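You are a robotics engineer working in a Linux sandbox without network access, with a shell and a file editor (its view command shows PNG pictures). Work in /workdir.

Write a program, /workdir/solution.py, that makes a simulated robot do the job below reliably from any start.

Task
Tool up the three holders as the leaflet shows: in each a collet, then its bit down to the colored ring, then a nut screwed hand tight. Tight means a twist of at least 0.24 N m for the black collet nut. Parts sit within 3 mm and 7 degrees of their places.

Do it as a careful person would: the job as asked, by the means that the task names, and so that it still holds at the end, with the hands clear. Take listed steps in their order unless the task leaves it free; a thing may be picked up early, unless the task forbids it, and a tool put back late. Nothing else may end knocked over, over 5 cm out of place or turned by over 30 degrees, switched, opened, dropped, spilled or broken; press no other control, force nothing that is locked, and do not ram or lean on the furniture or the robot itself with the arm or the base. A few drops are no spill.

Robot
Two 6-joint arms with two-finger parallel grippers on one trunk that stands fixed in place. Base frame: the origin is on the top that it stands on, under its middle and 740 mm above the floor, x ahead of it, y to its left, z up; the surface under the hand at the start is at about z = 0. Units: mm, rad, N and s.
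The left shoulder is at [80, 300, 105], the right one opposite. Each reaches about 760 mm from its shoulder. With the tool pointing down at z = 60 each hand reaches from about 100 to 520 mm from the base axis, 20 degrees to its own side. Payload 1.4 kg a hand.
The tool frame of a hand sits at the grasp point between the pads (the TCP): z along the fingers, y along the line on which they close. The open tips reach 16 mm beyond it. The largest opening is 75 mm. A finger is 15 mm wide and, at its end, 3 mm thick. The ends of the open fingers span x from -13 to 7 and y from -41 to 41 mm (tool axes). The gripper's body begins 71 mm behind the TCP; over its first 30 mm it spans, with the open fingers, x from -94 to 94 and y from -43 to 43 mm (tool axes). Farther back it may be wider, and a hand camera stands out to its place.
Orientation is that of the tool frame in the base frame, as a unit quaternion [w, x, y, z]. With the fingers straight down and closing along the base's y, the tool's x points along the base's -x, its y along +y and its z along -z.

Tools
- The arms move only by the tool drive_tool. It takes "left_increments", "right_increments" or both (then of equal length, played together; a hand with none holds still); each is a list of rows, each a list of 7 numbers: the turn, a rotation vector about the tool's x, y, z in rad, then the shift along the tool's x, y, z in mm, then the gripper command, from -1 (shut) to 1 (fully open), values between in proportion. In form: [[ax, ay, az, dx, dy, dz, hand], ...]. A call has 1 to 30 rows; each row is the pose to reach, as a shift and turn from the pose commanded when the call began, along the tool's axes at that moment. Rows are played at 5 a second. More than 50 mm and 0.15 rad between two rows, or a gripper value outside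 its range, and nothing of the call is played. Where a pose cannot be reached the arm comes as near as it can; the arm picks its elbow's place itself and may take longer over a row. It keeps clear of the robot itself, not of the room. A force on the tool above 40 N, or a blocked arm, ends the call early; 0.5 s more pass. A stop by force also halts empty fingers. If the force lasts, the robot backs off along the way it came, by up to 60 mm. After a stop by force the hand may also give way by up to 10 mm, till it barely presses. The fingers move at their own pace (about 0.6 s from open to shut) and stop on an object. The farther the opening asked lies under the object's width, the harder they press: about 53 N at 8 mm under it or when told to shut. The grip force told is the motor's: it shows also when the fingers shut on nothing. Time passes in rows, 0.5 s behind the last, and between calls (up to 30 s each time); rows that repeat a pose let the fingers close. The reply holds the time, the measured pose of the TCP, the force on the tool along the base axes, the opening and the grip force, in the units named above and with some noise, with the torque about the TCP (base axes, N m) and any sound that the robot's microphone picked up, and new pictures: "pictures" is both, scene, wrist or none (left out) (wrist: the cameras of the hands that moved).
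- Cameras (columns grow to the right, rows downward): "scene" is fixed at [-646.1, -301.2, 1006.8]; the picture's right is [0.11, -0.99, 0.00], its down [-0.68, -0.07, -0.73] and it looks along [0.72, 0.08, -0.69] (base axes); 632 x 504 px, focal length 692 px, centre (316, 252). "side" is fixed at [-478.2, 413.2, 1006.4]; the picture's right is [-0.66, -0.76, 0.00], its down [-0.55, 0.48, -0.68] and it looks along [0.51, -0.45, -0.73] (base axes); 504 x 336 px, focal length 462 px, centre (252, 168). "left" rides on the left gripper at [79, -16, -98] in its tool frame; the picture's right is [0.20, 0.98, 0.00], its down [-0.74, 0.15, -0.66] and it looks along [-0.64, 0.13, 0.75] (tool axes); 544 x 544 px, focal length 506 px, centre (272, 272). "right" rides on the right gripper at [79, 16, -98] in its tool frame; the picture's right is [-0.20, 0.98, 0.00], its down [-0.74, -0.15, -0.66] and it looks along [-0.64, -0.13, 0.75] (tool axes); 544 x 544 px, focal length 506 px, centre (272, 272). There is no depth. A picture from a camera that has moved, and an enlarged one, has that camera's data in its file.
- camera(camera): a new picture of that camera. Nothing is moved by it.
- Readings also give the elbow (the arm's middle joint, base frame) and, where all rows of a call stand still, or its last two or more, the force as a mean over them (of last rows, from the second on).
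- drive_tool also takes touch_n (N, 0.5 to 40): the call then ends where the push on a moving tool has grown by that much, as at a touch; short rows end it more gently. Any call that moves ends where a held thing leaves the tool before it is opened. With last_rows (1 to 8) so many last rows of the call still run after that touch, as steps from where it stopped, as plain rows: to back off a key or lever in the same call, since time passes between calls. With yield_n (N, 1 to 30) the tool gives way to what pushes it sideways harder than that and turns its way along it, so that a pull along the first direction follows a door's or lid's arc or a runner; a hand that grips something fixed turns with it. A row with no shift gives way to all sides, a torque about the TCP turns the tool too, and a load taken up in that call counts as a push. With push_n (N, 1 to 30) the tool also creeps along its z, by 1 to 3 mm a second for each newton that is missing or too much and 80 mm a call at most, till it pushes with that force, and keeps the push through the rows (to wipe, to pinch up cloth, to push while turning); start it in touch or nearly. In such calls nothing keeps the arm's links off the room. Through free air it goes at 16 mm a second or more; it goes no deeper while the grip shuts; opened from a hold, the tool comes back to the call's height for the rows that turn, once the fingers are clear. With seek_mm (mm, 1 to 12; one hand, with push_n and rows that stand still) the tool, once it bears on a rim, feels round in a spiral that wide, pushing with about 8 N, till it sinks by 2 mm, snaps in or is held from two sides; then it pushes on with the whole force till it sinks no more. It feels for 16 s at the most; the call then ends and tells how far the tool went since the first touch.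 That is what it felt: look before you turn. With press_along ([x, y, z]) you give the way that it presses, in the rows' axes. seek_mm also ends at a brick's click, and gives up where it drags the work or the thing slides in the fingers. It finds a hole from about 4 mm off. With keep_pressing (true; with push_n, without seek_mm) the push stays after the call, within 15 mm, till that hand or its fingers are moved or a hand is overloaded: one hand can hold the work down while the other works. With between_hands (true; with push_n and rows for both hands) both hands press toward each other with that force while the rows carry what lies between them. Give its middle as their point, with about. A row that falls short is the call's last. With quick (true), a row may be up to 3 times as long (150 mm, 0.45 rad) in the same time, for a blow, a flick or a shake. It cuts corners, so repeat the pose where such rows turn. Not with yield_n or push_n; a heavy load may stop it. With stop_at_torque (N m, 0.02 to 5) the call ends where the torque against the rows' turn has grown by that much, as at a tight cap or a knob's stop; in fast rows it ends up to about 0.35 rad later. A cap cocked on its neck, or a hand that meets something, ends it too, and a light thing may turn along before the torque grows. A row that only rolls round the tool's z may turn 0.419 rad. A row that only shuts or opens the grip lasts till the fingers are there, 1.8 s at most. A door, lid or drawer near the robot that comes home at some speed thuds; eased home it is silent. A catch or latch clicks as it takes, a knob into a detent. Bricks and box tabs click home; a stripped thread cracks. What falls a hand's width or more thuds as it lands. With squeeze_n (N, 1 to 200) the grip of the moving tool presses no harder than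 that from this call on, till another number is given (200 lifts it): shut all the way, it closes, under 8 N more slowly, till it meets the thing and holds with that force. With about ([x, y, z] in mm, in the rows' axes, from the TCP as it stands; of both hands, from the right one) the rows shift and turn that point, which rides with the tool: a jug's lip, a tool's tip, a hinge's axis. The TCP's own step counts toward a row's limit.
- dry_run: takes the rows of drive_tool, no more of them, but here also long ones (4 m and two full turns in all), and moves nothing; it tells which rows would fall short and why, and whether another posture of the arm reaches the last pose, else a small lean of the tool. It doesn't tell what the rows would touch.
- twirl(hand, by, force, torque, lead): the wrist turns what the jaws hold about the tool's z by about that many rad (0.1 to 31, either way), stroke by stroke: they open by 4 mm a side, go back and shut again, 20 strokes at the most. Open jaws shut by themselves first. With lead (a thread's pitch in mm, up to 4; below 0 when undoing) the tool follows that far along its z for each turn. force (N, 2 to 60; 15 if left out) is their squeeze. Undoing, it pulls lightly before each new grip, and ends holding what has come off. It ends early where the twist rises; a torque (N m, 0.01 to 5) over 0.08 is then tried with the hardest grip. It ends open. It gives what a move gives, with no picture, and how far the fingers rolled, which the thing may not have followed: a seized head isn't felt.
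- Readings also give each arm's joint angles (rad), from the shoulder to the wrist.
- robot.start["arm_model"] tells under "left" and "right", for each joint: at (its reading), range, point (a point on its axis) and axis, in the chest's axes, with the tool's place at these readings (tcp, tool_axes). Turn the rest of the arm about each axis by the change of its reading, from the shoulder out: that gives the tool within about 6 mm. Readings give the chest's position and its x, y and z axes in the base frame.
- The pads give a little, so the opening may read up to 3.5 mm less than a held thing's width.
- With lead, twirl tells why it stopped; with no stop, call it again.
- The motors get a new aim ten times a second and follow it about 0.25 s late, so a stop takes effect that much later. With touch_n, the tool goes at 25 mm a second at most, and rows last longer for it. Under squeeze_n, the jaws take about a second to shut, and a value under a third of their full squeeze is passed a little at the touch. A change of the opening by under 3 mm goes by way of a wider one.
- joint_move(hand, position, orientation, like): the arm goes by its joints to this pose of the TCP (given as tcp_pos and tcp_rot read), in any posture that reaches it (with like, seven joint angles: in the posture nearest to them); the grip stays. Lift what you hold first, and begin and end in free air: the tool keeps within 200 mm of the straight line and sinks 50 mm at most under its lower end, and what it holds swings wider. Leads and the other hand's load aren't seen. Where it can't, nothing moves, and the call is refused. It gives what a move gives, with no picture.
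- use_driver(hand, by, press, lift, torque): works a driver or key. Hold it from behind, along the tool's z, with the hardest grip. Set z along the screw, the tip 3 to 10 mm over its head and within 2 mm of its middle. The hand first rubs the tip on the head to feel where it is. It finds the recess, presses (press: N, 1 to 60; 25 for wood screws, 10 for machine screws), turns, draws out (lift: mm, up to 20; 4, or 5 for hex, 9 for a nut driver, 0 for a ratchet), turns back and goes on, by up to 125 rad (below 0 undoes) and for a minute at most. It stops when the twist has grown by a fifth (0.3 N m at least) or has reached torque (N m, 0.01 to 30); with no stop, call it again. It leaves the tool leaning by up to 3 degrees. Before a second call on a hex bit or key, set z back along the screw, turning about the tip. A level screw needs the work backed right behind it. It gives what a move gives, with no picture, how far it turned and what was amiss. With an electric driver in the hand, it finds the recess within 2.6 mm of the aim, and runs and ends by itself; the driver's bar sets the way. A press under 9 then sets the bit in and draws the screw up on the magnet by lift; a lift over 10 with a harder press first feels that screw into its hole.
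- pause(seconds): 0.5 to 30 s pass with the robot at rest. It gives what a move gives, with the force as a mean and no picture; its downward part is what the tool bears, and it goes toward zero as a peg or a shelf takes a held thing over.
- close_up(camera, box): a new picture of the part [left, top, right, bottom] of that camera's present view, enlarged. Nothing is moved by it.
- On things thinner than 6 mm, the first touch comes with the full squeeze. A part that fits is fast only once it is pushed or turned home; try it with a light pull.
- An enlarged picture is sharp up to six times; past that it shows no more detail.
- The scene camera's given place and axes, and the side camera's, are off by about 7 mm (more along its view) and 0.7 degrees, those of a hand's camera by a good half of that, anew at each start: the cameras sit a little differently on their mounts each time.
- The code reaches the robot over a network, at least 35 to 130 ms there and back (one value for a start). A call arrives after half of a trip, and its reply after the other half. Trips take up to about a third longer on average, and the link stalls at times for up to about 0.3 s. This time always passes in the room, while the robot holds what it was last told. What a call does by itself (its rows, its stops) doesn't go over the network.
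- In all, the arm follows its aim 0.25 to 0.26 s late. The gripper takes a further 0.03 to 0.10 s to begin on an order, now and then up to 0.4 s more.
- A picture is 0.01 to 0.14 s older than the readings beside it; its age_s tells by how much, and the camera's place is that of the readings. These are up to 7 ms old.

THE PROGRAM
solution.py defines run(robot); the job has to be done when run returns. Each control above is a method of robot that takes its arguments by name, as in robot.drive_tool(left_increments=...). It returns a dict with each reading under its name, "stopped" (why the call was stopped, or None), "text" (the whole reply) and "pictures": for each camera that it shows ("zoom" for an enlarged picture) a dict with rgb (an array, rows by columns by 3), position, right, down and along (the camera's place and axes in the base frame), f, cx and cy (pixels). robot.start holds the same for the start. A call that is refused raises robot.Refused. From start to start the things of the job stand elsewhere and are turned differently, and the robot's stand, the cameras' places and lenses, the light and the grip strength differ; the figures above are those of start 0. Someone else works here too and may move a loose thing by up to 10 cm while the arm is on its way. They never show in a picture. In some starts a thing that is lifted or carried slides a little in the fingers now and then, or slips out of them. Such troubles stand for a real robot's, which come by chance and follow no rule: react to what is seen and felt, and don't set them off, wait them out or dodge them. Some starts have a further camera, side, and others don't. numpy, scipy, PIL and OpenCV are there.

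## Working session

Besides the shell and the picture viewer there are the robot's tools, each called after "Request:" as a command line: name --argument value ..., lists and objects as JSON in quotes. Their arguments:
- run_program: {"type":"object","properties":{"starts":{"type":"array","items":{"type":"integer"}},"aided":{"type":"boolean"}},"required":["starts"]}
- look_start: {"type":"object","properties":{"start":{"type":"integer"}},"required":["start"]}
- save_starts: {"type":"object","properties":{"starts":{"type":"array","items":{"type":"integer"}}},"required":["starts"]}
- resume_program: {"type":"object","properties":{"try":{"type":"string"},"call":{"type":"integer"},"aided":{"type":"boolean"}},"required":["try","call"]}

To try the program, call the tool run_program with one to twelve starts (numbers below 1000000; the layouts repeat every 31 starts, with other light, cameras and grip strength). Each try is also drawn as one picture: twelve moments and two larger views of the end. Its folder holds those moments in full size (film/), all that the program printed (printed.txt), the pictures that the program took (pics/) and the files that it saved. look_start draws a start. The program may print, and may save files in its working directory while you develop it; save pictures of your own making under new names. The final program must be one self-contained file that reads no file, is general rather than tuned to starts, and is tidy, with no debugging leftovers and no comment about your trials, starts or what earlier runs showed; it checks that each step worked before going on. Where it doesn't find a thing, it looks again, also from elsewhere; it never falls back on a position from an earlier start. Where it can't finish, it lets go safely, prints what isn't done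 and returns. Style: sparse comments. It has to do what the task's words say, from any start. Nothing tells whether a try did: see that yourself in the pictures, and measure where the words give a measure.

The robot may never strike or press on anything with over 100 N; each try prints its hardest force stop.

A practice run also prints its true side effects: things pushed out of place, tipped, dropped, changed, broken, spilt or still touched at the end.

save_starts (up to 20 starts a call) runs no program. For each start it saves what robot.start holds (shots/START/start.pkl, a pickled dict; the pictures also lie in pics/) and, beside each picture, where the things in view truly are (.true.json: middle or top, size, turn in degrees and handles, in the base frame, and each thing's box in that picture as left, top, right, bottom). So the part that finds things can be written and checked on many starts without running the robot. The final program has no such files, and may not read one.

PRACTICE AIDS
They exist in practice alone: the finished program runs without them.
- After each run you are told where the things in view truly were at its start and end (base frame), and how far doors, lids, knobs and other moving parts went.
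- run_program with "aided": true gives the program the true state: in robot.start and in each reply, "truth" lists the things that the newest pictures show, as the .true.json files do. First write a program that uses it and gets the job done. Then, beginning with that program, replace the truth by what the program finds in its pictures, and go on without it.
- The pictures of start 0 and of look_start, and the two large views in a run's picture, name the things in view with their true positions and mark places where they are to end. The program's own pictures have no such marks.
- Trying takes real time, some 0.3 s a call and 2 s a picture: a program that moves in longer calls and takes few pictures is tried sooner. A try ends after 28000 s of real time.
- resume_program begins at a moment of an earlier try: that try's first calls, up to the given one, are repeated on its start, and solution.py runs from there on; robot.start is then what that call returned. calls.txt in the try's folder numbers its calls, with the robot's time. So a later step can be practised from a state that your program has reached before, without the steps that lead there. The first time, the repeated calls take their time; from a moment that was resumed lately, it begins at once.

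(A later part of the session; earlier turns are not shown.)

Request:
run_program --starts '[1]'

```text
start 1: the program ran to its end; ended at 820 s after 404 calls; force stops 0; side effects: none; picture: runs/014_start1/film.png
truly, at the start (base frame, mm): spring collet middle [130.0, -86.0, 16.0], turned -122.0 degrees; spring collet middle [414.0, -106.0, 16.0], turned 51.0 degrees; spring collet middle [380.0, 10.0, 16.0], turned 4.0 degrees; blue drill bit middle [262.0, 7.0, 36.0], turned -45.0 degrees; green sanding drum middle [297.0, -28.0, 33.0], turned -45.0 degrees; red ball probe middle [226.0, 42.0, 34.0], turned -45.0 degrees; black collet nut middle [622.0, -486.0, 11.0], turned -136.0 degrees; black collet nut middle [422.0, -361.0, 11.0], turned -4.0 degrees; black collet nut middle [482.0, -562.0, 11.0], turned -95.0 degrees; tooling leaflet middle [629.0, -22.0, 133.0], turned -42.0 degrees
truly, at the end (base frame, mm): spring collet middle [357.0, -159.0, 73.0], turned -170.0 degrees; spring collet middle [417.0, -219.0, 72.0], turned 38.0 degrees; spring collet middle [477.0, -279.0, 72.0], turned -43.0 degrees; blue drill bit middle [356.0, -159.0, 98.0], turned -143.0 degrees; green sanding drum middle [417.0, -219.0, 95.0], turned 11.0 degrees; red ball probe middle [477.0, -279.0, 96.0], turned -180.0 degrees; black collet nut middle [477.0, -279.0, 81.0], turned -133.0 degrees; black collet nut middle [357.0, -159.0, 81.0], turned 19.0 degrees; black collet nut middle [417.0, -219.0, 81.0], turned -69.0 degrees; tooling leaflet middle [629.0, -22.0, 133.0], turned -42.0 degrees
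 acquaint call 342 t 655
   fit#126 call 343 nb=13 score 0.80 n 931 moved [-0.95 -0.7  -0.41] [-0.19  0.08  0.05] |u| 1.3
   fit#127 call 343 nb=2 score 0.59 n 219 moved [-0.01 -0.13  0.3 ] [ 0.02 -0.01 -0.01] |u| 0.5
      glide 344 [ 477.1  -286.09   97.14] err [-0.37 -0.65 -2.69] F [2.1 0.2 0. ] gap 53.6
      settle True 2 [-0.53 -0.73 -2.69] -> [ 0.04 -0.31 -0.6 ]
   stroke 28 turned 3.3267282096220394 M [-0.11 -0.39  0.09] F [6.7 0.7 2.8] None
      settle True 3 [ 0.14 -1.89 -5.99] -> [-1.75 -0.48 -0.65]
   stroke 28 turned 3.31517243572482 M [-0.11  0.37  0.1 ] F [8.9 0.5 4. ] None
      settle False 4 [ 0.61 -1.7  -6.65] -> [-0.19 -0.94 -5.77]
   stroke 28 turned 3.319860502280373 M [ 0.2  -0.75  0.05] F [6.6 1.1 0.8] None
      settle False 4 [-1.21 -1.95 -5.75] -> [ 0.16  0.25 -5.22]
   stroke 28 turned 3.3158101863288882 M [ 0.2  -0.63  0.07] F [7.7 0.6 1.8] None
      settle True 2 [ 0.25 -1.51 -6.06] -> [ 0.75 -1.03  0.07]
   stroke 28 turned 3.3094885297010985 M [-0.21 -0.23  0.07] F [8.2 1.3 3. ] None
      settle True 3 [ 0.22 -2.7  -6.12] -> [ 0.62  0.59 -1.08]
   stroke 28 turned 3.319490844597424 M [ 0.12 -1.02  0.05] F [ 3.5 -0.2  0.9] None
      settle True 3 [-0.4  -2.94 -7.09] -> [ 0.61 -0.41  2.12]
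   stroke 28 turned 3.3098000977716646 M [-0.15  0.37  0.07] F [8.3 1.  5.2] None
      settle True 1 [-1.1  -2.03 -6.03] -> [-1.   -1.46 -1.79]
  !! 396 drive_tool stopped in row 15 (right hand): the torque grew by the amount asked; the commanded pose is now the measured one ["right joints allow a turn about the tool's z of: [2.094, -2.094]", 'stopped in row 15 (right hand): the torque grew by the amount asked; the commanded pose is now the measured one']
   stroke 28 turned 1.664565940933274 M [ 0.07  0.   -0.28] F [-0.7 -0.3  0. ] stopped in row 15 (right hand): the torque grew by the amount asked; the commanded pose is now the measured one
   push 0.08 1.674165361311636 [0.18 0.03 0.53] [-1.5 -2.5 -0.3]
   push 0.14 1.7106829587541486 [ 0.09 -0.09  0.74] [0.7 0.1 0.4]
   push 0.2 1.7560662034989103 [ 0.15 -0.03  0.84] [-4.1 -1.5  0. ]
turns 4.048044287588143
      glide 402 [ 470.66 -283.71  134.34] err [-0.4   0.36  1.25] F [0.  0.2 1.1] gap 54.0
  > measure call 402 t 814
   fit#128 call 403 nb=13 score 0.76 n 681 moved [-0.19  0.17  0.29] [ 0.13  0.08 -0.05] |u| 0.6
   fit#129 call 403 nb=1 score 0.86 n 288 moved [ 0.01  0.01 -0.03] [0.01 0.01 0.01] |u| 0.1
nut height 0.02896089273279756
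> park call 403 t 814
calls 404 time 820.0
```

View /workdir/runs/014_start1/film.png

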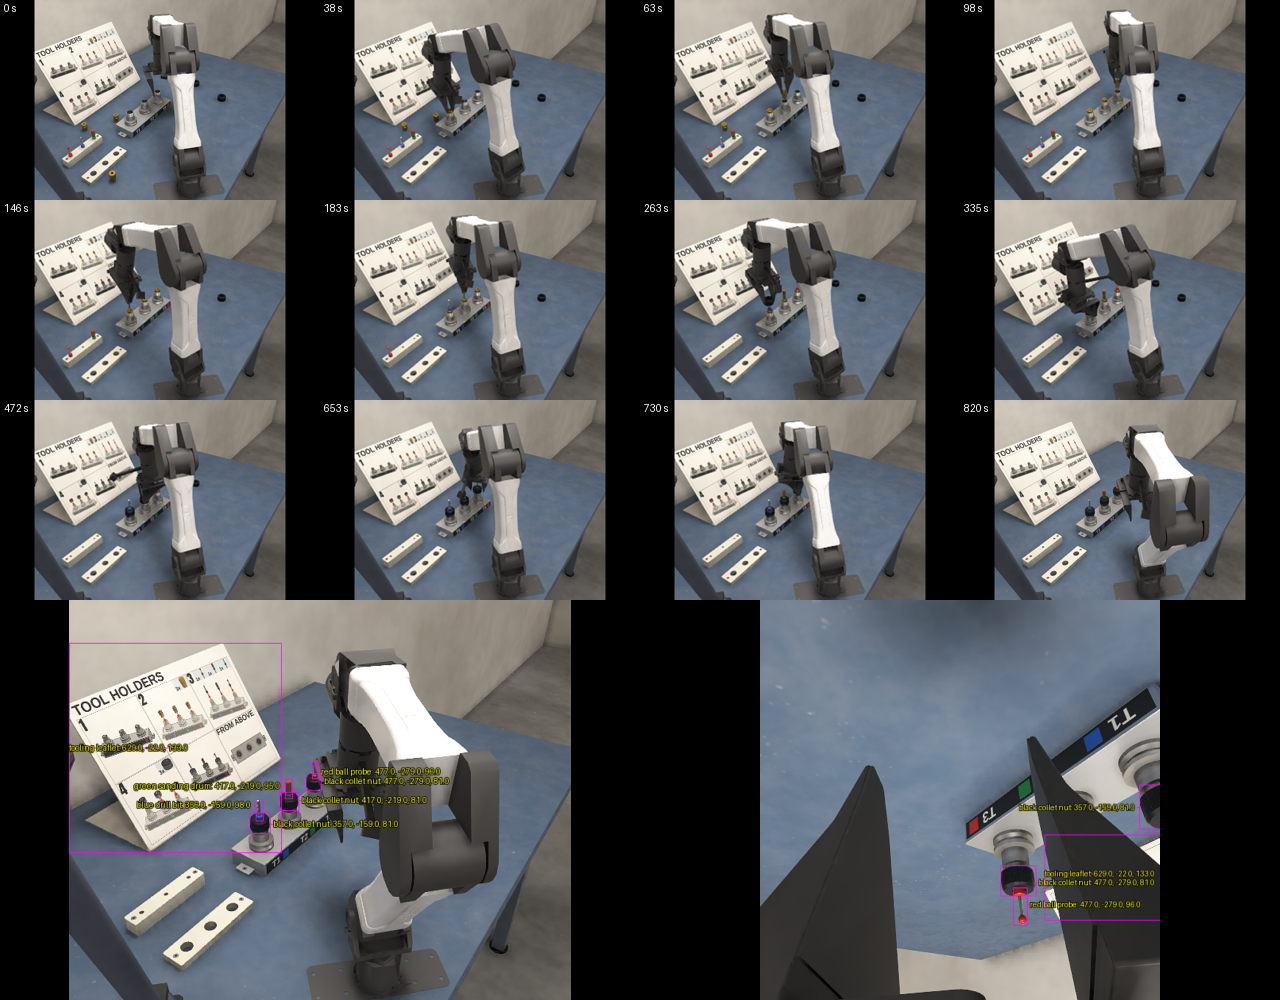

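```bash
cd /workdir && cut -c1-170 runs/014_start1/printed.txt | head -230
```

```text
   fit#0 call 0 nb=1 score 0.92 n 406 moved [-0.25  0.94  0.03] [-0.01  0.31  0.16] |u| 0.2
   fit#1 call 0 nb=1 score 0.92 n 406 moved [ 24.77 -21.07  31.82] [ 0.   -0.42 -0.23] |u| 6.5
   fit#2 call 0 nb=1 score 0.85 n 406 moved [-23.46  20.3  -28.46] [0.7  2.21 1.05] |u| 6.1
   fit#3 call 0 nb=1 score 0.64 n 366 moved [ 9.87 -3.14  5.78] [ 0.67 -1.37 -0.17] |u| 2.0
   fit#4 call 1 nb=4 score 0.81 n 1289 moved [-1.94  0.35  4.09] [0.04 1.02 0.28] |u| 0.9
   fit#5 call 2 nb=3 score 0.99 n 157 moved [-2.67 -0.06  3.29] [ 0.09 -0.03 -0.15] |u| 0.6
   fit#6 call 3 nb=1 score 0.92 n 222 moved [ 0.63  2.64 -1.48] [-0.22  0.23 -0.34] |u| 0.9
   fit#7 call 4 nb=1 score 0.91 n 223 moved [ 0.83  2.76 -1.64] [-0.18  0.02 -0.03] |u| 0.9
   fit#8 call 5 nb=1 score 0.93 n 238 moved [ 0.77  2.03 -3.33] [-0.11  0.05 -0.07] |u| 1.0
   fit#9 call 6 nb=1 score 0.14 n 134 moved [-0.94  3.87  0.82] [-0.06  0.01 -0.01] |u| 1.0
   fit#10 call 7 nb=1 score 0.87 n 99 moved [-7.   -0.71  1.23] [-0.33  0.06 -0.09] |u| 1.8
   fit#11 call 8 nb=1 score 0.95 n 165 moved [ 0.62 -1.01  1.85] [-0.24  0.04 -0.05] |u| 0.6
   fit#12 call 9 nb=1 score 0.28 n 103 moved [-3.83 -6.87  0.32] [-0.02 -0.02  0.02] |u| 2.0
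   fit#13 call 10 nb=1 score 0.10 n 168 moved [ 6.7   1.67 -2.6 ] [-0.04  0.05 -0.07] |u| 1.8
   fit#14 call 11 nb=1 score 0.23 n 170 moved [-1.76  5.21 -1.58] [ 0.21  0.01 -0.02] |u| 1.5
   fit#15 call 12 nb=1 score 0.10 n 161 moved [ 0.82 18.92  4.15] [ 0.18  0.07 -0.06] |u| 4.9
   fit#16 call 13 nb=1 score 0.27 n 115 moved [4.67 3.8  1.68] [ 0.02  0.   -0.  ] |u| 1.6
   fit#17 call 14 nb=1 score 0.27 n 119 moved [5.58 2.75 0.61] [ 0.03 -0.02  0.02] |u| 1.6
   fit#18 call 15 nb=1 score 0.67 n 45 moved [15.52 -7.49  1.77] [-0.05 -0.    0.  ] |u| 4.3
   fit#19 call 16 nb=1 score 0.37 n 82 moved [ -1.57 -15.6   -0.88] [-0.17 -0.    0.  ] |u| 3.9
   fit#20 call 17 nb=1 score 0.24 n 87 moved [8.9  2.65 2.43] [-0.01 -0.01  0.  ] |u| 2.4
   fit#21 call 18 nb=1 score 0.31 n 39 moved [12.69 -2.77  4.54] [ 0.01 -0.1   0.08] |u| 3.4
   fit#22 call 19 nb=1 score 0.42 n 57 moved [ 1.51 -1.03  0.99] [ 0.06  0.06 -0.05] |u| 0.5
   fit#23 call 19 nb=4 score 0.84 n 774 moved [ 9.13  0.24 -1.44] [-2.1  0.1  2.7] |u| 1.9
   fit#24 call 19 nb=1 score 0.92 n 172 moved [-3.23  0.23  1.55] [ 0.13 -0.01 -0.01] |u| 0.9
   fit#25 call 19 nb=1 score 0.37 n 60 moved [ 6.14 11.58  1.08] [ 0.14 -0.09 -0.07] |u| 3.3
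   fit#26 call 19 nb=1 score 0.57 n 51 moved [-10.7    4.61  -1.81] [0.15 0.02 0.02] |u| 3.0
> acquaint call 19 t 0
ORDER ['blue', 'green', 'red'] [[0.31 0.   0.  ]
 [0.   0.34 0.  ]
 [0.   0.   0.33]] [('collet', array([ 415.18, -110.55,   15.5 ])), ('collet', array([381.75,   6.24,  15.5 ])), ('collet', array([131.6 , -87.37,  15.5 ])), ('nut', arra
PLAN collet -85 0.0009771641862102967 [131.6  -87.37  15.5 ] right [ 8. 72. 24.] None
> acquaint call 19 t 0
> pick call 19 t 0
   fit#27 call 21 nb=1 score 0.88 n 239 moved [ 8.01  4.93 -4.04] [-1.04  0.78  0.59] |u| 1.7
      glide 22 [128.57 -91.33  66.88] err [-0.54 -1.78 -2.79] F [0.2 1.  1.4] gap 52.9
   fit#28 call 22 nb=1 score 0.91 n 240 moved [-0.29 -0.29 -1.07] [-0.23  0.17  0.33] |u| 0.9
      settle True 0 [-0.67 -1.03 -2.62] -> [-0.67 -1.03 -2.62]
      glide 23 [129.33 -89.73  38.47] err [-0.99 -1.74 -1.35] F [0.  2.5 0.4] gap 52.9
      settle True 3 [-1.06 -1.87 -1.37] -> [-0.21  0.08  0.52]
      glide 28 [129.39 -89.91  45.05] err [ 0.02 -1.04 -0.69] F [ 0.6  0.6 -3.7] gap 19.4
      glide 29 [128.12 -94.93 104.21] err [-0.24  1.63 -0.18] F [ 0.4 -0.2 -0.3] gap 19.4
> insert call 29 t 24
   fit#29 call 31 nb=1 score 0.90 n 349 moved [-0.12 -0.6   0.77] [-0.14  0.54  0.6 ] |u| 1.1
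      in hand [ 0.18 -0.12 13.38] axis [-0.14 -0.01 -0.99]
   fit#30 call 31 nb=4 score 0.83 n 925 moved [ 0.74 -0.15  1.67] [-0.14  0.2   0.22] |u| 1.5
   fit#31 call 31 nb=1 score 0.83 n 398 moved [-0.01  0.   -0.02] [-0.01  0.03  0.03] |u| 0.3
      glide 32 [ 355.59 -162.93  120.15] err [-1.78  0.29 -0.35] F [1.5 0.3 1.1] gap 19.4
      settle True 1 [-2.13  0.34 -0.36] -> [ 0.23 -0.38 -0.41]
  !! 34 camera None ['taken']
   fit#32 call 35 nb=1 score 0.89 n 347 moved [-0.02 -0.05 -0.01] [-0.03 -0.04 -0.05] |u| 0.1
      in hand [ 0.23 -0.13 13.4 ] axis [-0.14 -0.01 -0.99]
   fit#33 call 35 nb=4 score 0.82 n 884 moved [ 0.81 -0.22  0.34] [-0.19  0.04  0.14] |u| 0.9
   fit#34 call 35 nb=1 score 0.83 n 393 moved [-0.    0.   -0.04] [-0.02  0.02  0.03] |u| 0.2
      settle True 1 [ 0.68 -0.8  -0.7 ] -> [ 0.51 -0.72 -0.89]
      glide 37 [ 355.12 -162.64  109.55] err [-1.17 -0.41 -1.19] F [2.4 0.5 0.3] gap 19.4
      glide 38 [ 355.12 -162.64   93.05] err [-0.19 -0.72  3.25] F [ 0.7 -0.3  4.6] gap 19.4
> release call 38 t 38
      glide 40 [ 352.09 -164.37  141.27] err [ 0.26  0.01 -5.8 ] F [-0.7 -0.4 -0.7] gap 36.4
> measure call 40 t 41
   fit#35 call 41 nb=5 score 0.76 n 1424 moved [ 0.24 -0.23  0.56] [-0.66  0.03  0.05] |u| 1.9
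   fit#36 call 41 nb=1 score 0.84 n 414 moved [ 0.01  0.09 -0.44] [0.37 0.06 0.07] |u| 0.9
height 0.37051421386314587
PLAN collet 0 0.0024628411284184568 [ 413.7  -110.92   15.5 ] right [ 8. 24. 12.] None
> acquaint call 41 t 41
> pick call 41 t 41
   fit#37 call 42 nb=1 score 0.90 n 238 moved [1.77 1.08 0.09] [-0.07  0.01 -0.  ] |u| 1.1
      glide 43 [ 410.8  -110.85   66.35] err [-3.64 -0.56 -0.29] F [-1.3 -1.4 -1.3] gap 53.3
   fit#38 call 43 nb=1 score 0.93 n 239 moved [-0.78 -0.   -0.07] [-0.04 -0.08 -0.08] |u| 0.7
      settle True 1 [-3.84  0.58 -0.2 ] -> [ 0.65 -0.89  0.29]
      glide 45 [ 412.64 -111.11   38.4 ] err [-0.73 -1.81  1.49] F [-3.9 -1.5 -0.8] gap 53.3
      settle True 7 [-0.73 -1.85  1.49] -> [-0.32  0.42  0.07]
      glide 54 [ 412.41 -110.86   44.54] err [-1.23 -0.59 -2.37] F [-0.4 -1.4 -4.2] gap 19.1
      glide 55 [ 407.36 -113.16  102.03] err [ 1.34 -0.1  -5.51] F [ 0.4  0.4 -1. ] gap 19.1
> insert call 55 t 60
   fit#39 call 57 nb=1 score 0.90 n 340 moved [ 0.12 -0.13  0.32] [0.11 0.21 0.24] |u| 0.5
      in hand [-0.12 -0.13 12.31] axis [-0.14 -0.01 -0.99]
   fit#40 call 57 nb=5 score 0.83 n 856 moved [0.29 0.88 0.49] [-0.08  0.03  0.15] |u| 1.0
   fit#41 call 57 nb=1 score 0.80 n 409 moved [-0.01 -0.    0.03] [0.01 0.02 0.03] |u| 0.2
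      glide 58 [ 415.08 -223.27  119.89] err [-0.86 -0.49 -3.69] F [1.5 0.3 0.2] gap 19.1
      settle True 2 [-1.48 -0.74 -3.71] -> [0.19 0.12 1.07]
  !! 61 camera None ['taken']
   fit#42 call 62 nb=1 score 0.88 n 340 moved [-0.01  0.02  0.07] [-0.03 -0.07 -0.08] |u| 0.1
      in hand [-0.17 -0.15 12.35] axis [-0.14 -0.01 -0.99]
   fit#43 call 62 nb=5 score 0.80 n 826 moved [ 0.82 -0.23  0.12] [ 0.07  0.04 -0.07] |u| 0.8
   fit#44 call 62 nb=1 score 0.77 n 384 moved [ 0.   -0.03  0.07] [0.02 0.02 0.02] |u| 0.2
      settle True 2 [ 0.98 -0.59  1.57] -> [ 0.6  -0.69  0.09]
      glide 65 [ 414.37 -222.67  108.44] err [-0.97 -0.51 -3.57] F [-0.3 -0.6 -1.3] gap 19.1
      glide 66 [ 414.37 -222.67   91.94] err [0.01 0.05 3.65] F [-0.8 -0.5  2.4] gap 19.1
> release call 66 t 74
      glide 68 [ 411.14 -223.11  140.62] err [ 0.54  0.15 -1.22] F [-0.3  0.3 -1.9] gap 36.4
> measure call 68 t 78
   fit#45 call 69 nb=6 score 0.76 n 1326 moved [ 1.03 -0.37  0.54] [-0.41 -0.16 -0.06] |u| 1.7
   fit#46 call 69 nb=1 score 0.86 n 414 moved [ 0.01  0.09 -0.36] [0.25 0.07 0.09] |u| 0.7
height 0.30349194769459586
PLAN collet 85 0.04156016050790187 [380.28   6.48  15.5 ] right [16. 48.  0.] None
> acquaint call 69 t 78
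> pick call 69 t 78
   fit#47 call 70 nb=1 score 0.93 n 241 moved [-1.48  0.55  0.58] [-0.01  0.04  0.16] |u| 1.0
      glide 71 [376.61   0.91  66.53] err [-2.13 -2.07  0.02] F [1.  0.8 0.7] gap 53.3
   fit#48 call 71 nb=1 score 0.90 n 227 moved [-0.81  0.49  0.1 ] [-0.09  0.11  0.18] |u| 0.9
      settle True 1 [-2.69 -1.98 -0.27] -> [-0.07  0.97  0.33]
      glide 73 [379.6    3.71  38.99] err [-1.51 -1.14  2.  ] F [-4.5 -3.7 -1.3] gap 53.3
      settle True 4 [-1.47 -1.18  2.  ] -> [ 0.33 -0.04  0.17]
      glide 79 [379.84   3.69  45.15] err [-1.64 -2.15 -2.65] F [-2.  -0.9 -4.6] gap 19.1
      glide 80 [372.62  -4.67 101.92] err [-1.41  0.   -7.15] F [-1.8 -0.9 -2.5] gap 19.1
> insert call 80 t 94
   fit#49 call 82 nb=1 score 0.89 n 334 moved [ 0.1  -0.21  0.17] [0.31 0.24 0.4 ] |u| 0.7
      in hand [ 0.73 -0.08 12.99] axis [-0.28 -0.02 -0.96]
   fit#50 call 82 nb=6 score 0.79 n 410 moved [1.2  0.84 0.42] [-0.07 -0.01 -0.09] |u| 1.2
   fit#51 call 82 nb=1 score 0.77 n 367 moved [-0.   -0.01  0.02] [0.03 0.01 0.02] |u| 0.2
      glide 83 [ 473.39 -282.68  120.5 ] err [-2.8   1.26 -2.83] F [1.3 1.  0. ] gap 19.1
      settle True 3 [-3.64  1.5  -2.89] -> [ 0.61  0.29 -0.53]
  !! 87 camera None ['taken']
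   fit#52 call 88 nb=1 score 0.85 n 334 moved [0.01 0.12 0.  ] [-0.08  0.02  0.02] |u| 0.1
      in hand [ 0.63 -0.09 12.92] axis [-0.28 -0.02 -0.96]
   fit#53 call 88 nb=6 score 0.84 n 409 moved [-0.97  0.41  0.7 ] [ 0.09 -0.09  0.01] |u| 1.1
   fit#54 call 88 nb=1 score 0.82 n 369 moved [-0.   -0.01  0.05] [0.   0.   0.01] |u| 0.1
      settle True 1 [0.56 1.92 0.02] -> [ 0.5  -0.29  0.37]
      glide 90 [ 473.35 -284.2   108.95] err [-0.97  0.42 -1.21] F [-1.6  0.1 -1. ] gap 19.1
      glide 91 [ 473.35 -284.2    92.45] err [-0.46 -0.06  3.77] F [-0.4  0.4  3.5] gap 19.1
> release call 91 t 110
      glide 93 [ 466.41 -283.71  141.05] err [ 2.42  0.32 -4.51] F [2.8 0.5 0. ] gap 36.0
> measure call 93 t 113
   fit#55 call 94 nb=7 score 0.72 n 832 moved [0.2  0.24 0.66] [-0.32  0.15  0.24] |u| 1.4
   fit#56 call 94 nb=1 score 0.90 n 392 moved [-0.    0.07 -0.31] [ 0.18 -0.07 -0.1 ] |u| 0.7
height 0.22887968304566186
PLAN blue bit -85 0.25120028949992323 [262.96   3.97  36.15] right [ 16. -12.  24.] None
> acquaint call 94 t 113
> pick call 94 t 113
   fit#57 call 95 nb=6 score 0.93 n 275 moved [0.71 1.6  0.99] [-0.59  0.35  0.21] |u| 1.6
      glide 96 [266.1   -1.19  73.15] err [ 1.68 -2.95  0.1 ] F [ 0.9  1.1 -0.1] gap 31.0
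   fit#58 call 96 nb=6 score 0.91 n 330 moved [0.18 0.21 0.16] [-0.08  0.15  0.17] |u| 0.6
      settle True 2 [ 1.68 -2.85  0.44] -> [-1.26  0.33  0.51]
      glide 99 [264.07   1.94  45.14] err [-0.96 -1.49  1.  ] F [1.5 0.9 0.4] gap 31.0
      settle True 1 [-1.01 -1.52  1.  ] -> [ 0.16 -0.93 -0.77]
      glide 102 [265.     1.09  77.46] err [-0.49 -0.69 -5.35] F [-0.2  0.5 -2.9] gap 10.4
      glide 103 [269.01  -6.64 131.53] err [-0.23  0.79 -5.01] F [ 0.1  0.2 -1.6] gap 10.4
> insert call 103 t 133
   fit#59 call 105 nb=1 score 0.95 n 178 moved [-0.05 -0.6  -1.  ] [-0.89  0.19  0.2 ] |u| 0.9
      in hand [ 0.51  0.21 11.74] axis [-0.26  0.   -0.97]
   fit#60 call 105 nb=7 score 0.80 n 1402 moved [-1.19 -0.65  0.81] [-0.26 -0.29 -0.06] |u| 1.8
   fit#61 call 105 nb=2 score 0.75 n 657 moved [ 0.01  0.04 -0.15] [-0.02  0.04  0.05] |u| 0.4
      glide 106 [ 354.62 -164.58  132.98] err [-3.    1.39 -1.06] F [ 0.4 -0.8  0. ] gap 10.4
      settle True 7 [-3.4   1.54 -1.08] -> [ 0.15 -0.28  0.06]
  !! 114 camera None ['taken']
   fit#62 call 115 nb=1 score 0.94 n 180 moved [ 0.01 -0.07 -0.34] [ 0.15 -0.01  0.01] |u| 0.3
      in hand [ 0.78  0.28 11.53] axis [-0.26  0.   -0.96]
   fit#63 call 115 nb=7 score 0.79 n 1381 moved [-1.05 -0.48  1.08] [-0.29 -0.26  0.02] |u| 1.8
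   fit#64 call 115 nb=2 score 0.72 n 664 moved [ 0.01  0.02 -0.12] [-0.09  0.03  0.03] |u| 0.6
      settle True 1 [-0.55 -0.36  0.43] -> [-0.45 -0.06  0.33]
      glide 117 [ 355.27 -164.41  121.79] err [-0.67  0.33  2.81] F [ 0.1 -0.3  0.7] gap 10.4
      glide 118 [ 355.27 -164.41  101.49] err [-0.37  0.91  5.3 ] F [0.3 0.6 4.4] gap 10.4
> release call 118 t 154
      glide 120 [ 349.32 -165.46  151.55] err [ 0.4  -0.13 -3.9 ] F [ 0.5 -0.6 -2.5] gap 27.7
> measure call 120 t 158
   fit#65 call 121 nb=8 score 0.74 n 1474 moved [ 0.49 -0.09  0.36] [-0.04  0.02  0.09] |u| 0.6
   fit#66 call 121 nb=1 score 0.89 n 234 moved [-0.02  0.2  -0.35] [ 0.37 -0.02  0.01] |u| 0.8
height 0.36267547782189524
PLAN green bit 0 1.3422950268320348 [297.47 -30.88  32.9 ] right [  16. -180.   12.] None
> acquaint call 121 t 158
> pick call 121 t 158
   fit#67 call 122 nb=1 score 0.30 n 100 moved [-19.16  10.16   5.51] [0.06 0.11 0.16] |u| 5.6
   fit#68 call 122 nb=5 score 0.96 n 151 moved [ 0.37 -0.72  0.42] [-0.03 -0.03  0.07] |u| 0.7
      glide 123 [292.81 -25.87  72.07] err [-1.85 -1.27 -1.07] F [-0.4 -0.6  1.1] gap 31.7
   fit#69 call 123 nb=5 score 0.86 n 170 moved [0.81 0.3  0.85] [-0.01  0.    0.08] |u| 0.9
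      settle True 1 [-2.88 -1.04 -1.59] -> [ 1.17  1.18 -1.51]
      glide 125 [296.21 -28.89  44.87] err [ 1.46 -1.76  1.48] F [0.9 1.6 0.7] gap 31.7
      settle True 1 [ 1.45 -1.82  1.49] -> [ 0.24 -0.26  0.97]
      glide 128 [296.62 -29.51  78.72] err [-0.5  -1.07 -4.57] F [ 0.3  1.  -4. ] gap 10.8
      glide 129 [290.25 -24.64 133.57] err [ 0.67  1.3  -0.93] F [-1.1 -0.9 -1.8] gap 10.8
> insert call 129 t 174
   fit#70 call 131 nb=1 score 0.91 n 178 moved [ 0.02  0.03 -1.44] [-1.07 -0.11 -0.26] |u| 1.3
      in hand [ 1.96  0.18 12.35] axis [-0.26  0.   -0.97]
   fit#71 call 131 nb=8 score 0.80 n 1609 moved [-0.23 -0.22  0.66] [-0.32 -0.19  0.14] |u| 1.4
   fit#72 call 131 nb=2 score 0.75 n 657 moved [ 0.02  0.02 -0.07] [-0.01 -0.05 -0.07] |u| 0.5
      glide 132 [ 415.38 -223.78  134.26] err [-0.88 -0.48  0.64] F [-0.6  0.7 -0.1] gap 10.8
      settle True 5 [-0.92 -0.81  0.64] -> [ 0.12 -0.16  0.79]
  !! 138 camera None ['taken']
   fit#73 call 139 nb=1 score 0.80 n 180 moved [ 0.04 -0.03 -0.27] [-0.06 -0.07 -0.11] |u| 0.3
      in hand [ 2.15  0.25 12.17] axis [-0.25  0.01 -0.97]
   fit#74 call 139 nb=8 score 0.79 n 1471 moved [ 0.54 -0.57  0.37] [-0.24 -0.11 -0.07] |u| 1.1
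   fit#75 call 139 nb=2 score 0.77 n 654 moved [ 0.02  0.02 -0.06] [-0.06 -0.05 -0.08] |u| 0.7
      settle True 1 [ 0.34 -0.97  1.07] -> [ 0.22 -0.08  1.06]
      glide 141 [ 415.22 -223.07  123.05] err [-0.41  0.14  1.56] F [0.6 0.1 0.5] gap 10.8
      glide 142 [ 415.22 -223.07  102.75] err [-0.2  -0.04  5.48] F [1.  0.4 4.8] gap 10.8
> release call 142 t 192
      glide 144 [ 409.42 -224.41  153.01] err [-0.23 -0.2  -5.34] F [-2.4  0.  -2.1] gap 27.7
> measure call 144 t 196
   fit#76 call 145 nb=9 score 0.76 n 1489 moved [ 0.37  0.39 -0.14] [0.05 0.09 0.06] |u| 0.6
   fit#77 call 145 nb=1 score 0.91 n 248 moved [-0.01  0.05 -0.24] [ 0.01 -0.02 -0.03] |u| 0.4
height 0.18114366467649745
PLAN red bit 85 1.1843351062734526 [227.37  40.38  34.15] right [16.  0.  0.] None
> acquaint call 145 t 196
> pick call 145 t 196
   fit#78 call 146 nb=4 score 0.88 n 122 moved [-0.27 -0.24  0.44] [-0.05  0.01  0.03] |u| 0.5
      glide 147 [232.23  35.76  72.34] err [ 0.81 -2.49  0.86] F [1.7 1.3 0.7] gap 31.7
   fit#79 call 147 nb=4 score 0.82 n 136 moved [ 0.13  0.2  -0.03] [-0.   -0.03  0.16] |u| 0.5
      settle True 1 [ 0.98 -2.32  0.21] -> [-0.6  -0.41  0.15]
      glide 149 [229.39  38.28  45.21] err [-1.12 -0.58  0.52] F [ 0.6 -1.3  0.9] gap 31.7
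      settle True 2 [-1.2  -0.61  0.53] -> [-0.14  0.27  0.72]
      glide 153 [229.1   38.63  78.64] err [ 0.41 -1.07 -6.95] F [ 0.5  0.4 -3.4] gap 10.4
      glide 154 [235.39  31.62 131.11] err [ 0.05  1.14 -4.95] F [ 0.2 -1.6 -1.7] gap 10.4
> insert call 154 t 216
   fit#80 call 157 nb=1 score 0.91 n 170 moved [0.06 0.19 0.5 ] [-0.97  0.18  0.18] |u| 0.6
      in hand [ 0.47 -0.02 13.47] axis [-0.26  0.   -0.97]
   fit#81 call 157 nb=9 score 0.82 n 674 moved [-1.11 -0.04  1.03] [-0.06  0.17  0.2 ] |u| 1.5
   fit#82 call 157 nb=2 score 0.81 n 639 moved [-0.01 -0.05  0.15] [-0.05  0.01  0.01] |u| 0.4
      glide 158 [ 473.37 -284.78  134.67] err [-0.48  1.4   1.23] F [-2.1  0.3 -0.6] gap 10.4
      settle True 4 [-0.5   1.52  1.23] -> [-0.13  0.39 -1.23]
  !! 163 camera None ['taken']
   fit#83 call 164 nb=1 score 0.94 n 172 moved [-0.02  0.01 -0.51] [0.21 0.01 0.03] |u| 0.4
      in hand [ 0.8   0.02 13.08] axis [-0.27 -0.   -0.96]
   fit#84 call 164 nb=9 score 0.79 n 706 moved [-0.78  0.15  0.58] [-0.07  0.18  0.31] |u| 1.4
   fit#85 call 164 nb=2 score 0.79 n 666 moved [-0.01  0.    0.  ] [-0.06  0.05  0.07] |u| 0.6
      settle True 0 [-0.37  0.34 -1.43] -> [-0.37  0.34 -1.43]
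      glide 165 [ 473.37 -284.6   123.89] err [ 0.17  0.2  -5.02] F [-1.2  1.3 -2. ] gap 10.4
      glide 166 [ 473.37 -284.6   103.59] err [0.07 0.04 4.46] F [1.3 1.  2.4] gap 10.4
> release call 166 t 235
      glide 168 [ 467.09 -283.92  152.81] err [ 1.19 -0.05  0.27] F [-0.8 -0.2 -1.5] gap 28.4
> measure call 168 t 238
   fit#86 call 169 nb=10 score 0.67 n 773 moved [0.12 0.43 0.03] [ 0.11  0.02 -0.03] |u| 0.5
   fit#87 call 169 nb=1 score 0.92 n 164 moved [ 0.02  0.09 -0.21] [ 0.11 -0.06 -0.07] |u| 0.4
height 0.19176122005646334
PLAN nut -85 0.008703100079022164 [ 418.25 -365.53   10.5 ] right [  8. -24.  24.] None
> acquaint call 169 t 238
> pick call 169 t 238
   fit#88 call 170 nb=1 score 0.89 n 169 moved [1.58 0.22 0.23] [ 0.15 -0.02 -0.02] |u| 1.2
      glide 171 [ 416.08 -362.99   48.71] err [-0.65 -1.74  0.64] F [ 1.5 -0.1  0.5] gap 62.3
   fit#89 call 171 nb=1 score 0.93 n 164 moved [ 0.93  0.14 -0.33] [ 0.23 -0.04 -0.03] |u| 1.1
```

Request:
run_program --starts '[0,2,3,4,6,7,9,10,11,13,14,15]'

```text
start 0: the program ran to its end; ended at 67 s after 45 calls; force stops 0; side effects: none; picture: runs/015_start0/film.png
truly, at the start (base frame, mm): spring collet middle [81.0, -35.0, 16.0], turned -91.0 degrees; spring collet middle [37.0, -162.0, 16.0], turned 28.0 degrees; spring collet middle [243.0, -11.0, 16.0], turned 99.0 degrees; blue drill bit middle [85.0, 113.0, 36.0], turned -45.0 degrees; green sanding drum middle [120.0, 78.0, 33.0], turned -45.0 degrees; red ball probe middle [49.0, 148.0, 34.0], turned -45.0 degrees; black collet nut middle [532.0, -375.0, 11.0], turned -38.0 degrees; black collet nut middle [408.0, -356.0, 11.0], turned -9.0 degrees; black collet nut middle [153.0, -234.0, 11.0], turned -19.0 degrees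; tooling leaflet middle [400.0, 85.0, 133.0], turned -29.0 degrees
truly, at the end (base frame, mm): spring collet middle [81.0, -35.0, 16.0], turned -91.0 degrees; spring collet middle [37.0, -162.0, 16.0], turned 28.0 degrees; spring collet middle [181.0, -53.0, 73.0], turned 98.0 degrees; blue drill bit middle [85.0, 113.0, 36.0], turned -45.0 degrees; green sanding drum middle [120.0, 78.0, 33.0], turned -45.0 degrees; red ball probe middle [49.0, 148.0, 34.0], turned -45.0 degrees; black collet nut middle [532.0, -375.0, 11.0], turned -38.0 degrees; black collet nut middle [408.0, -356.0, 11.0], turned -9.0 degrees; black collet nut middle [153.0, -234.0, 11.0], turned -19.0 degrees; tooling leaflet middle [400.0, 85.0, 133.0], turned -29.0 degrees
t 50
   fit#29 call 35 nb=1 score 0.91 n 238 moved [-0.73  0.7  -0.5 ] [ 0.    0.01 -0.01] |u| 0.8
  !! 36 drive_tool None ["right hand out of reach, approached as far as the arm can: row 2 (row 2: the arm would meet the robot's body; short by 4.0 mm and 0.0 rad)", "right joints allow a turn about the tool's z of: [0.0, -0.524]"]
      glide 36 [  41.03 -168.16   66.89] err [-1.88 -4.09 15.66] F [-2.6 -1.6  2.8] gap 53.5
TROUBLE the arm fell short
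PLAN collet 0 0.04189778680058684 [  42.48 -164.81   15.5 ] right [ 8. 60. 48.] None
> acquaint call 36 t 54
> pick call 36 t 54
   fit#30 call 38 nb=1 score 0.88 n 238 moved [-0.78  0.92  0.05] [ 0.   -0.01 -0.02] |u| 1.0
  !! 39 drive_tool None ["right hand out of reach, approached as far as the arm can: row 2 (row 2: the arm would meet the robot's body; short by 4.0 mm and 0.0 rad)", "right joints allow a turn about the tool's z of: [0.0, -0.524]"]
      glide 39 [  41.59 -167.88   66.74] err [-1.84 -3.1  16.18] F [-2.7  0.3  3.7] gap 53.5
TROUBLE the arm fell short
PLAN collet 0 0.0415415277780104 [  42.63 -164.79   15.5 ] right [ 8. 60. 48.] None
> acquaint call 39 t 58
> pick call 39 t 58
   fit#31 call 41 nb=1 score 0.91 n 238 moved [-0.37  0.31 -0.39] [0.03 0.02 0.02] |u| 0.5
  !! 42 drive_tool None ["right hand out of reach, approached as far as the arm can: row 3 (row 3: the arm would meet the robot's body; short by 16.0 mm and 0.0 rad)", "right joints allow a turn about the tool's z of: [0.175, -0.524]"]
      glide 42 [  41.11 -168.1    66.63] err [-0.5  -0.72 15.66] F [-2.8 -0.3  2.2] gap 53.5
TROUBLE the arm fell short
PLAN collet 0 0.04144760157021288 [  42.68 -164.81   15.5 ] right [ 8. 60. 48.] None
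> acquaint call 42 t 63
> pick call 42 t 63
   fit#32 call 44 nb=1 score 0.91 n 238 moved [-0.23  0.36 -0.43] [-0.02  0.   -0.  ] |u| 0.5
  !! 45 drive_tool None ["right hand out of reach, approached as far as the arm can: row 2 (row 2: the arm would meet the robot's body; short by 4.0 mm and 0.0 rad)", "right joints allow a turn about the tool's z of: [0.175, -0.524]"]
      glide 45 [  41.07 -168.05   66.7 ] err [-0.67 -4.75 15.94] F [-2.3 -0.1  2.9] gap 53.5
TROUBLE the arm fell short
Traceback (most recent call last):
  File "solution.py", line 1737, in run
    _run(spy)
    ~~~~^^^^^
  File "solution.py", line 1684, in run
    Job(robot).work()
    ~~~~~~~~~~~~~~~^^
  File "solution.py", line 1677, in work
    raise Trouble('too many tries')
<run_path>.Trouble: too many tries

calls 45 time 66.8

start 2: the simulator could not run this start; take another

start 3: the program ran to its end; ended at 295 s after 210 calls; force stops 0; side effects: th probe is still touched; picture: runs/015_start3/film.png
truly, at the start (base frame, mm): spring collet middle [198.0, -218.0, 16.0], turned -85.0 degrees; spring collet middle [395.0, -46.0, 16.0], turned 49.0 degrees; spring collet middle [339.0, 61.0, 16.0], turned -11.0 degrees; blue drill bit middle [226.0, 42.0, 36.0], turned -45.0 degrees; green sanding drum middle [262.0, 7.0, 33.0], turned -45.0 degrees; red ball probe middle [191.0, 78.0, 34.0], turned -45.0 degrees; black collet nut middle [274.0, -210.0, 11.0], turned 169.0 degrees; black collet nut middle [512.0, -142.0, 11.0], turned -82.0 degrees; black collet nut middle [607.0, -213.0, 11.0], turned -22.0 degrees; tooling leaflet middle [650.0, -29.0, 133.0], turned -51.0 degrees
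truly, at the end (base frame, mm): spring collet middle [381.0, -184.0, 73.0], turned -61.0 degrees; spring collet middle [322.0, -123.0, 73.0], turned 46.0 degrees; spring collet middle [442.0, -244.0, 73.0], turned -47.0 degrees; blue drill bit middle [322.0, -123.0, 98.0], turned -133.0 degrees; green sanding drum middle [382.0, -184.0, 95.0], turned 24.0 degrees; red ball probe middle [440.0, -245.0, 123.0], turned -168.0 degrees; black collet nut middle [274.0, -210.0, 11.0], turned 169.0 degrees; black collet nut middle [512.0, -142.0, 11.0], turned -82.0 degrees; black collet nut middle [607.0, -213.0, 11.0], turned -22.0 degrees; tooling leaflet middle [650.0, -29.0, 133.0], turned -51.0 degrees
0.01] [-0.    0.02  0.03] |u| 0.2
      settle True 2 [-1.46 -0.85 -1.61] -> [-0.41  0.11 -0.42]
  !! 191 camera None ['taken']
   fit#99 call 192 nb=1 score 0.80 n 168 moved [-0.   -0.01  0.04] [ 0.22 -0.02 -0.01] |u| 0.1
      in hand [-0.86 -0.07 14.94] axis [-0.27 -0.   -0.96]
   fit#100 call 192 nb=9 score 0.74 n 728 moved [ 0.44 -0.2   0.09] [-0.02  0.04 -0.02] |u| 0.5
   fit#101 call 192 nb=2 score 0.73 n 690 moved [-0.    0.01 -0.02] [-0.02  0.01  0.02] |u| 0.2
      settle True 1 [-0.22 -0.53 -0.22] -> [-0.16  0.04 -0.13]
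      glide 194 [ 436.94 -243.94  125.3 ] err [-1.77 -0.38  6.53] F [3.9 0.3 6.3] gap 10.3
      glide 195 [ 436.94 -243.94  136.3 ] err [-0.59  0.21 -1.03] F [-2.3 -0.1 -1.5] gap 10.3
  !! 196 camera None ['taken']
   fit#102 call 197 nb=1 score 0.82 n 168 moved [ 0.01  0.01 -0.08] [0.04 0.01 0.02] |u| 0.1
      in hand [-0.82 -0.06 14.88] axis [-0.27 -0.   -0.96]
   fit#103 call 197 nb=9 score 0.73 n 738 moved [ 0.2  -0.07  0.2 ] [0.01 0.09 0.05] |u| 0.4
   fit#104 call 197 nb=2 score 0.73 n 698 moved [-0.    0.    0.01] [-0.02  0.02  0.03] |u| 0.2
      settle True 3 [-0.89  0.22 -0.97] -> [-0.15  0.29 -0.66]
      glide 201 [ 437.2  -244.16  125.25] err [-1.45 -1.13  6.5 ] F [-0.4  0.1  3.9] gap 10.3
      glide 202 [ 437.2  -244.16  136.25] err [-1.26 -0.7  -0.6 ] F [-1.  -0.1 -1.3] gap 10.3
  !! 203 camera None ['taken']
   fit#105 call 204 nb=1 score 0.80 n 168 moved [ 0.02 -0.03 -0.16] [ 3.68 -0.22  0.1 ] |u| 2.0
      in hand [-0.7  -0.01 14.78] axis [-0.33 -0.01 -0.94]
   fit#106 call 204 nb=9 score 0.71 n 739 moved [-0.46  0.16  0.12] [-0.02  0.04  0.12] |u| 0.6
   fit#107 call 204 nb=2 score 0.71 n 700 moved [-0.01  0.   -0.01] [-0.02  0.02  0.03] |u| 0.2
      settle True 6 [-3.45 -0.36 -0.68] -> [-0.   -0.06 -0.56]
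TROUBLE the red bit does not go in
Traceback (most recent call last):
  File "solution.py", line 1737, in run
    _run(spy)
    ~~~~^^^^^
  File "solution.py", line 1684, in run
    Job(robot).work()
    ~~~~~~~~~~~~~~~^^
  File "solution.py", line 1669, in work
    self.bring((COLLET, BITS[colour], NUT)[stage], x)
    ~~~~~~~~~~^^^^^^^^^^^^^^^^^^^^^^^^^^^^^^^^^^^^^^^
  File "solution.py", line 1640, in bring
    foot = self.insert(into, x)
  File "solution.py", line 1750, in g
    try: return f(self, *a, **k)
                ~^^^^^^^^^^^^^^^
  File "solution.py", line 1523, in insert
    raise Trouble(f'the {kind.name} does not go in')
<run_path>.Trouble: the red bit does not go in

calls 210 time 295.2

start 4: the simulator could not run this start; take another

start 6: the program ran to its end; ended at 273 s after 188 calls; force stops 0; side effects: th probe is still touched; picture: runs/015_start6/film.png
truly, at the start (base frame, mm): spring collet middle [71.0, 36.0, 16.0], turned -104.0 degrees; spring collet middle [300.0, -124.0, 16.0], turned 161.0 degrees; spring collet middle [370.0, -31.0, 16.0], turned 28.0 degrees; blue drill bit middle [226.0, 113.0, 36.0], turned -45.0 degrees; green sanding drum middle [262.0, 78.0, 33.0], turned -45.0 degrees; red ball probe middle [191.0, 148.0, 34.0], turned -45.0 degrees; black collet nut middle [538.0, -288.0, 11.0], turned -111.0 degrees; black collet nut middle [293.0, -233.0, 11.0], turned -89.0 degrees; black collet nut middle [543.0, -479.0, 11.0], turned -63.0 degrees; tooling leaflet middle [480.0, 169.0, 133.0], turned -59.0 degrees
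truly, at the end (base frame, mm): spring collet middle [442.0, -174.0, 73.0], turned 4.0 degrees; spring collet middle [382.0, -113.0, 73.0], turned 148.0 degrees; spring collet middle [321.0, -53.0, 73.0], turned -24.0 degrees; blue drill bit middle [321.0, -53.0, 98.0], turned -120.0 degrees; green sanding drum middle [381.0, -113.0, 95.0], turned -143.0 degrees; red ball probe middle [191.0, 149.0, 68.0], turned -45.0 degrees; black collet nut middle [538.0, -288.0, 11.0], turned -111.0 degrees; black collet nut middle [293.0, -233.0, 11.0], turned -89.0 degrees; black collet nut middle [543.0, -479.0, 11.0], turned -63.0 degrees; tooling leaflet middle [480.0, 169.0, 133.0], turned -59.0 degrees
  0.18  0.4 ]
      glide 176 [ 377.02 -114.71  121.83] err [-0.69  0.17 -0.7 ] F [ 0.3 -1.6 -1. ] gap 10.8
      glide 177 [ 377.02 -114.71  101.53] err [-0.55  0.52  5.49] F [2.9 1.3 5. ] gap 10.8
> release call 177 t 253
      glide 179 [ 371.54 -117.59  151.46] err [ 1.36  1.5  -2.95] F [1.9 0.5 0.4] gap 27.9
> measure call 179 t 256
   fit#85 call 180 nb=9 score 0.77 n 1454 moved [ 1.02  0.4  -0.04] [-0.08  0.01 -0.03] |u| 1.0
   fit#86 call 180 nb=1 score 0.96 n 246 moved [ 0.02  0.07 -0.29] [0.01 0.1  0.15] |u| 0.6
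height 0.22602523220348303
PLAN red bit 85 1.1465154175429129 [189.01 148.24  34.15] right [  16. -180.   24.] None
> acquaint call 180 t 256
> pick call 180 t 256
   fit#87 call 181 nb=4 score 0.89 n 122 moved [-0.19 -0.61 -0.1 ] [-0.02 -0.    0.12] |u| 0.6
      glide 182 [194.16 143.15  72.43] err [ 0.62 -4.87 -9.88] F [ 0.4  0.6 -0.3] gap 30.7
   fit#88 call 182 nb=4 score 0.93 n 138 moved [0.17 1.01 0.18] [-0.06 -0.05  0.06] |u| 0.9
      settle True 2 [  1.35  -5.91 -11.03] -> [-1.13 -0.96 -2.93]
      glide 185 [190.72 146.58  45.57] err [-1.16 -0.68  0.25] F [0.1 3.1 1.7] gap 30.7
      settle True 1 [-1.21 -0.72  0.25] -> [ 0.07 -0.06  0.21]
      glide 188 [190.48 146.6   78.41] err [0.74 0.57 1.09] F [-3.1 -9.9 -2.8] gap 10.5
TROUBLE a pose is out of reach
Traceback (most recent call last):
  File "solution.py", line 1737, in run
    _run(spy)
    ~~~~^^^^^
  File "solution.py", line 1684, in run
    Job(robot).work()
    ~~~~~~~~~~~~~~~^^
  File "solution.py", line 1669, in work
    self.bring((COLLET, BITS[colour], NUT)[stage], x)
    ~~~~~~~~~~^^^^^^^^^^^^^^^^^^^^^^^^^^^^^^^^^^^^^^^
  File "solution.py", line 1637, in bring
    self.pick(part, out)
    ~~~~~~~~~^^^^^^^^^^^
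  File "solution.py", line 1750, in g
    try: return f(self, *a, **k)
                ~^^^^^^^^^^^^^^^
  File "solution.py", line 1472, in pick
    done(arm.glide(shifted(arm.tool, 60 * away(hold))))
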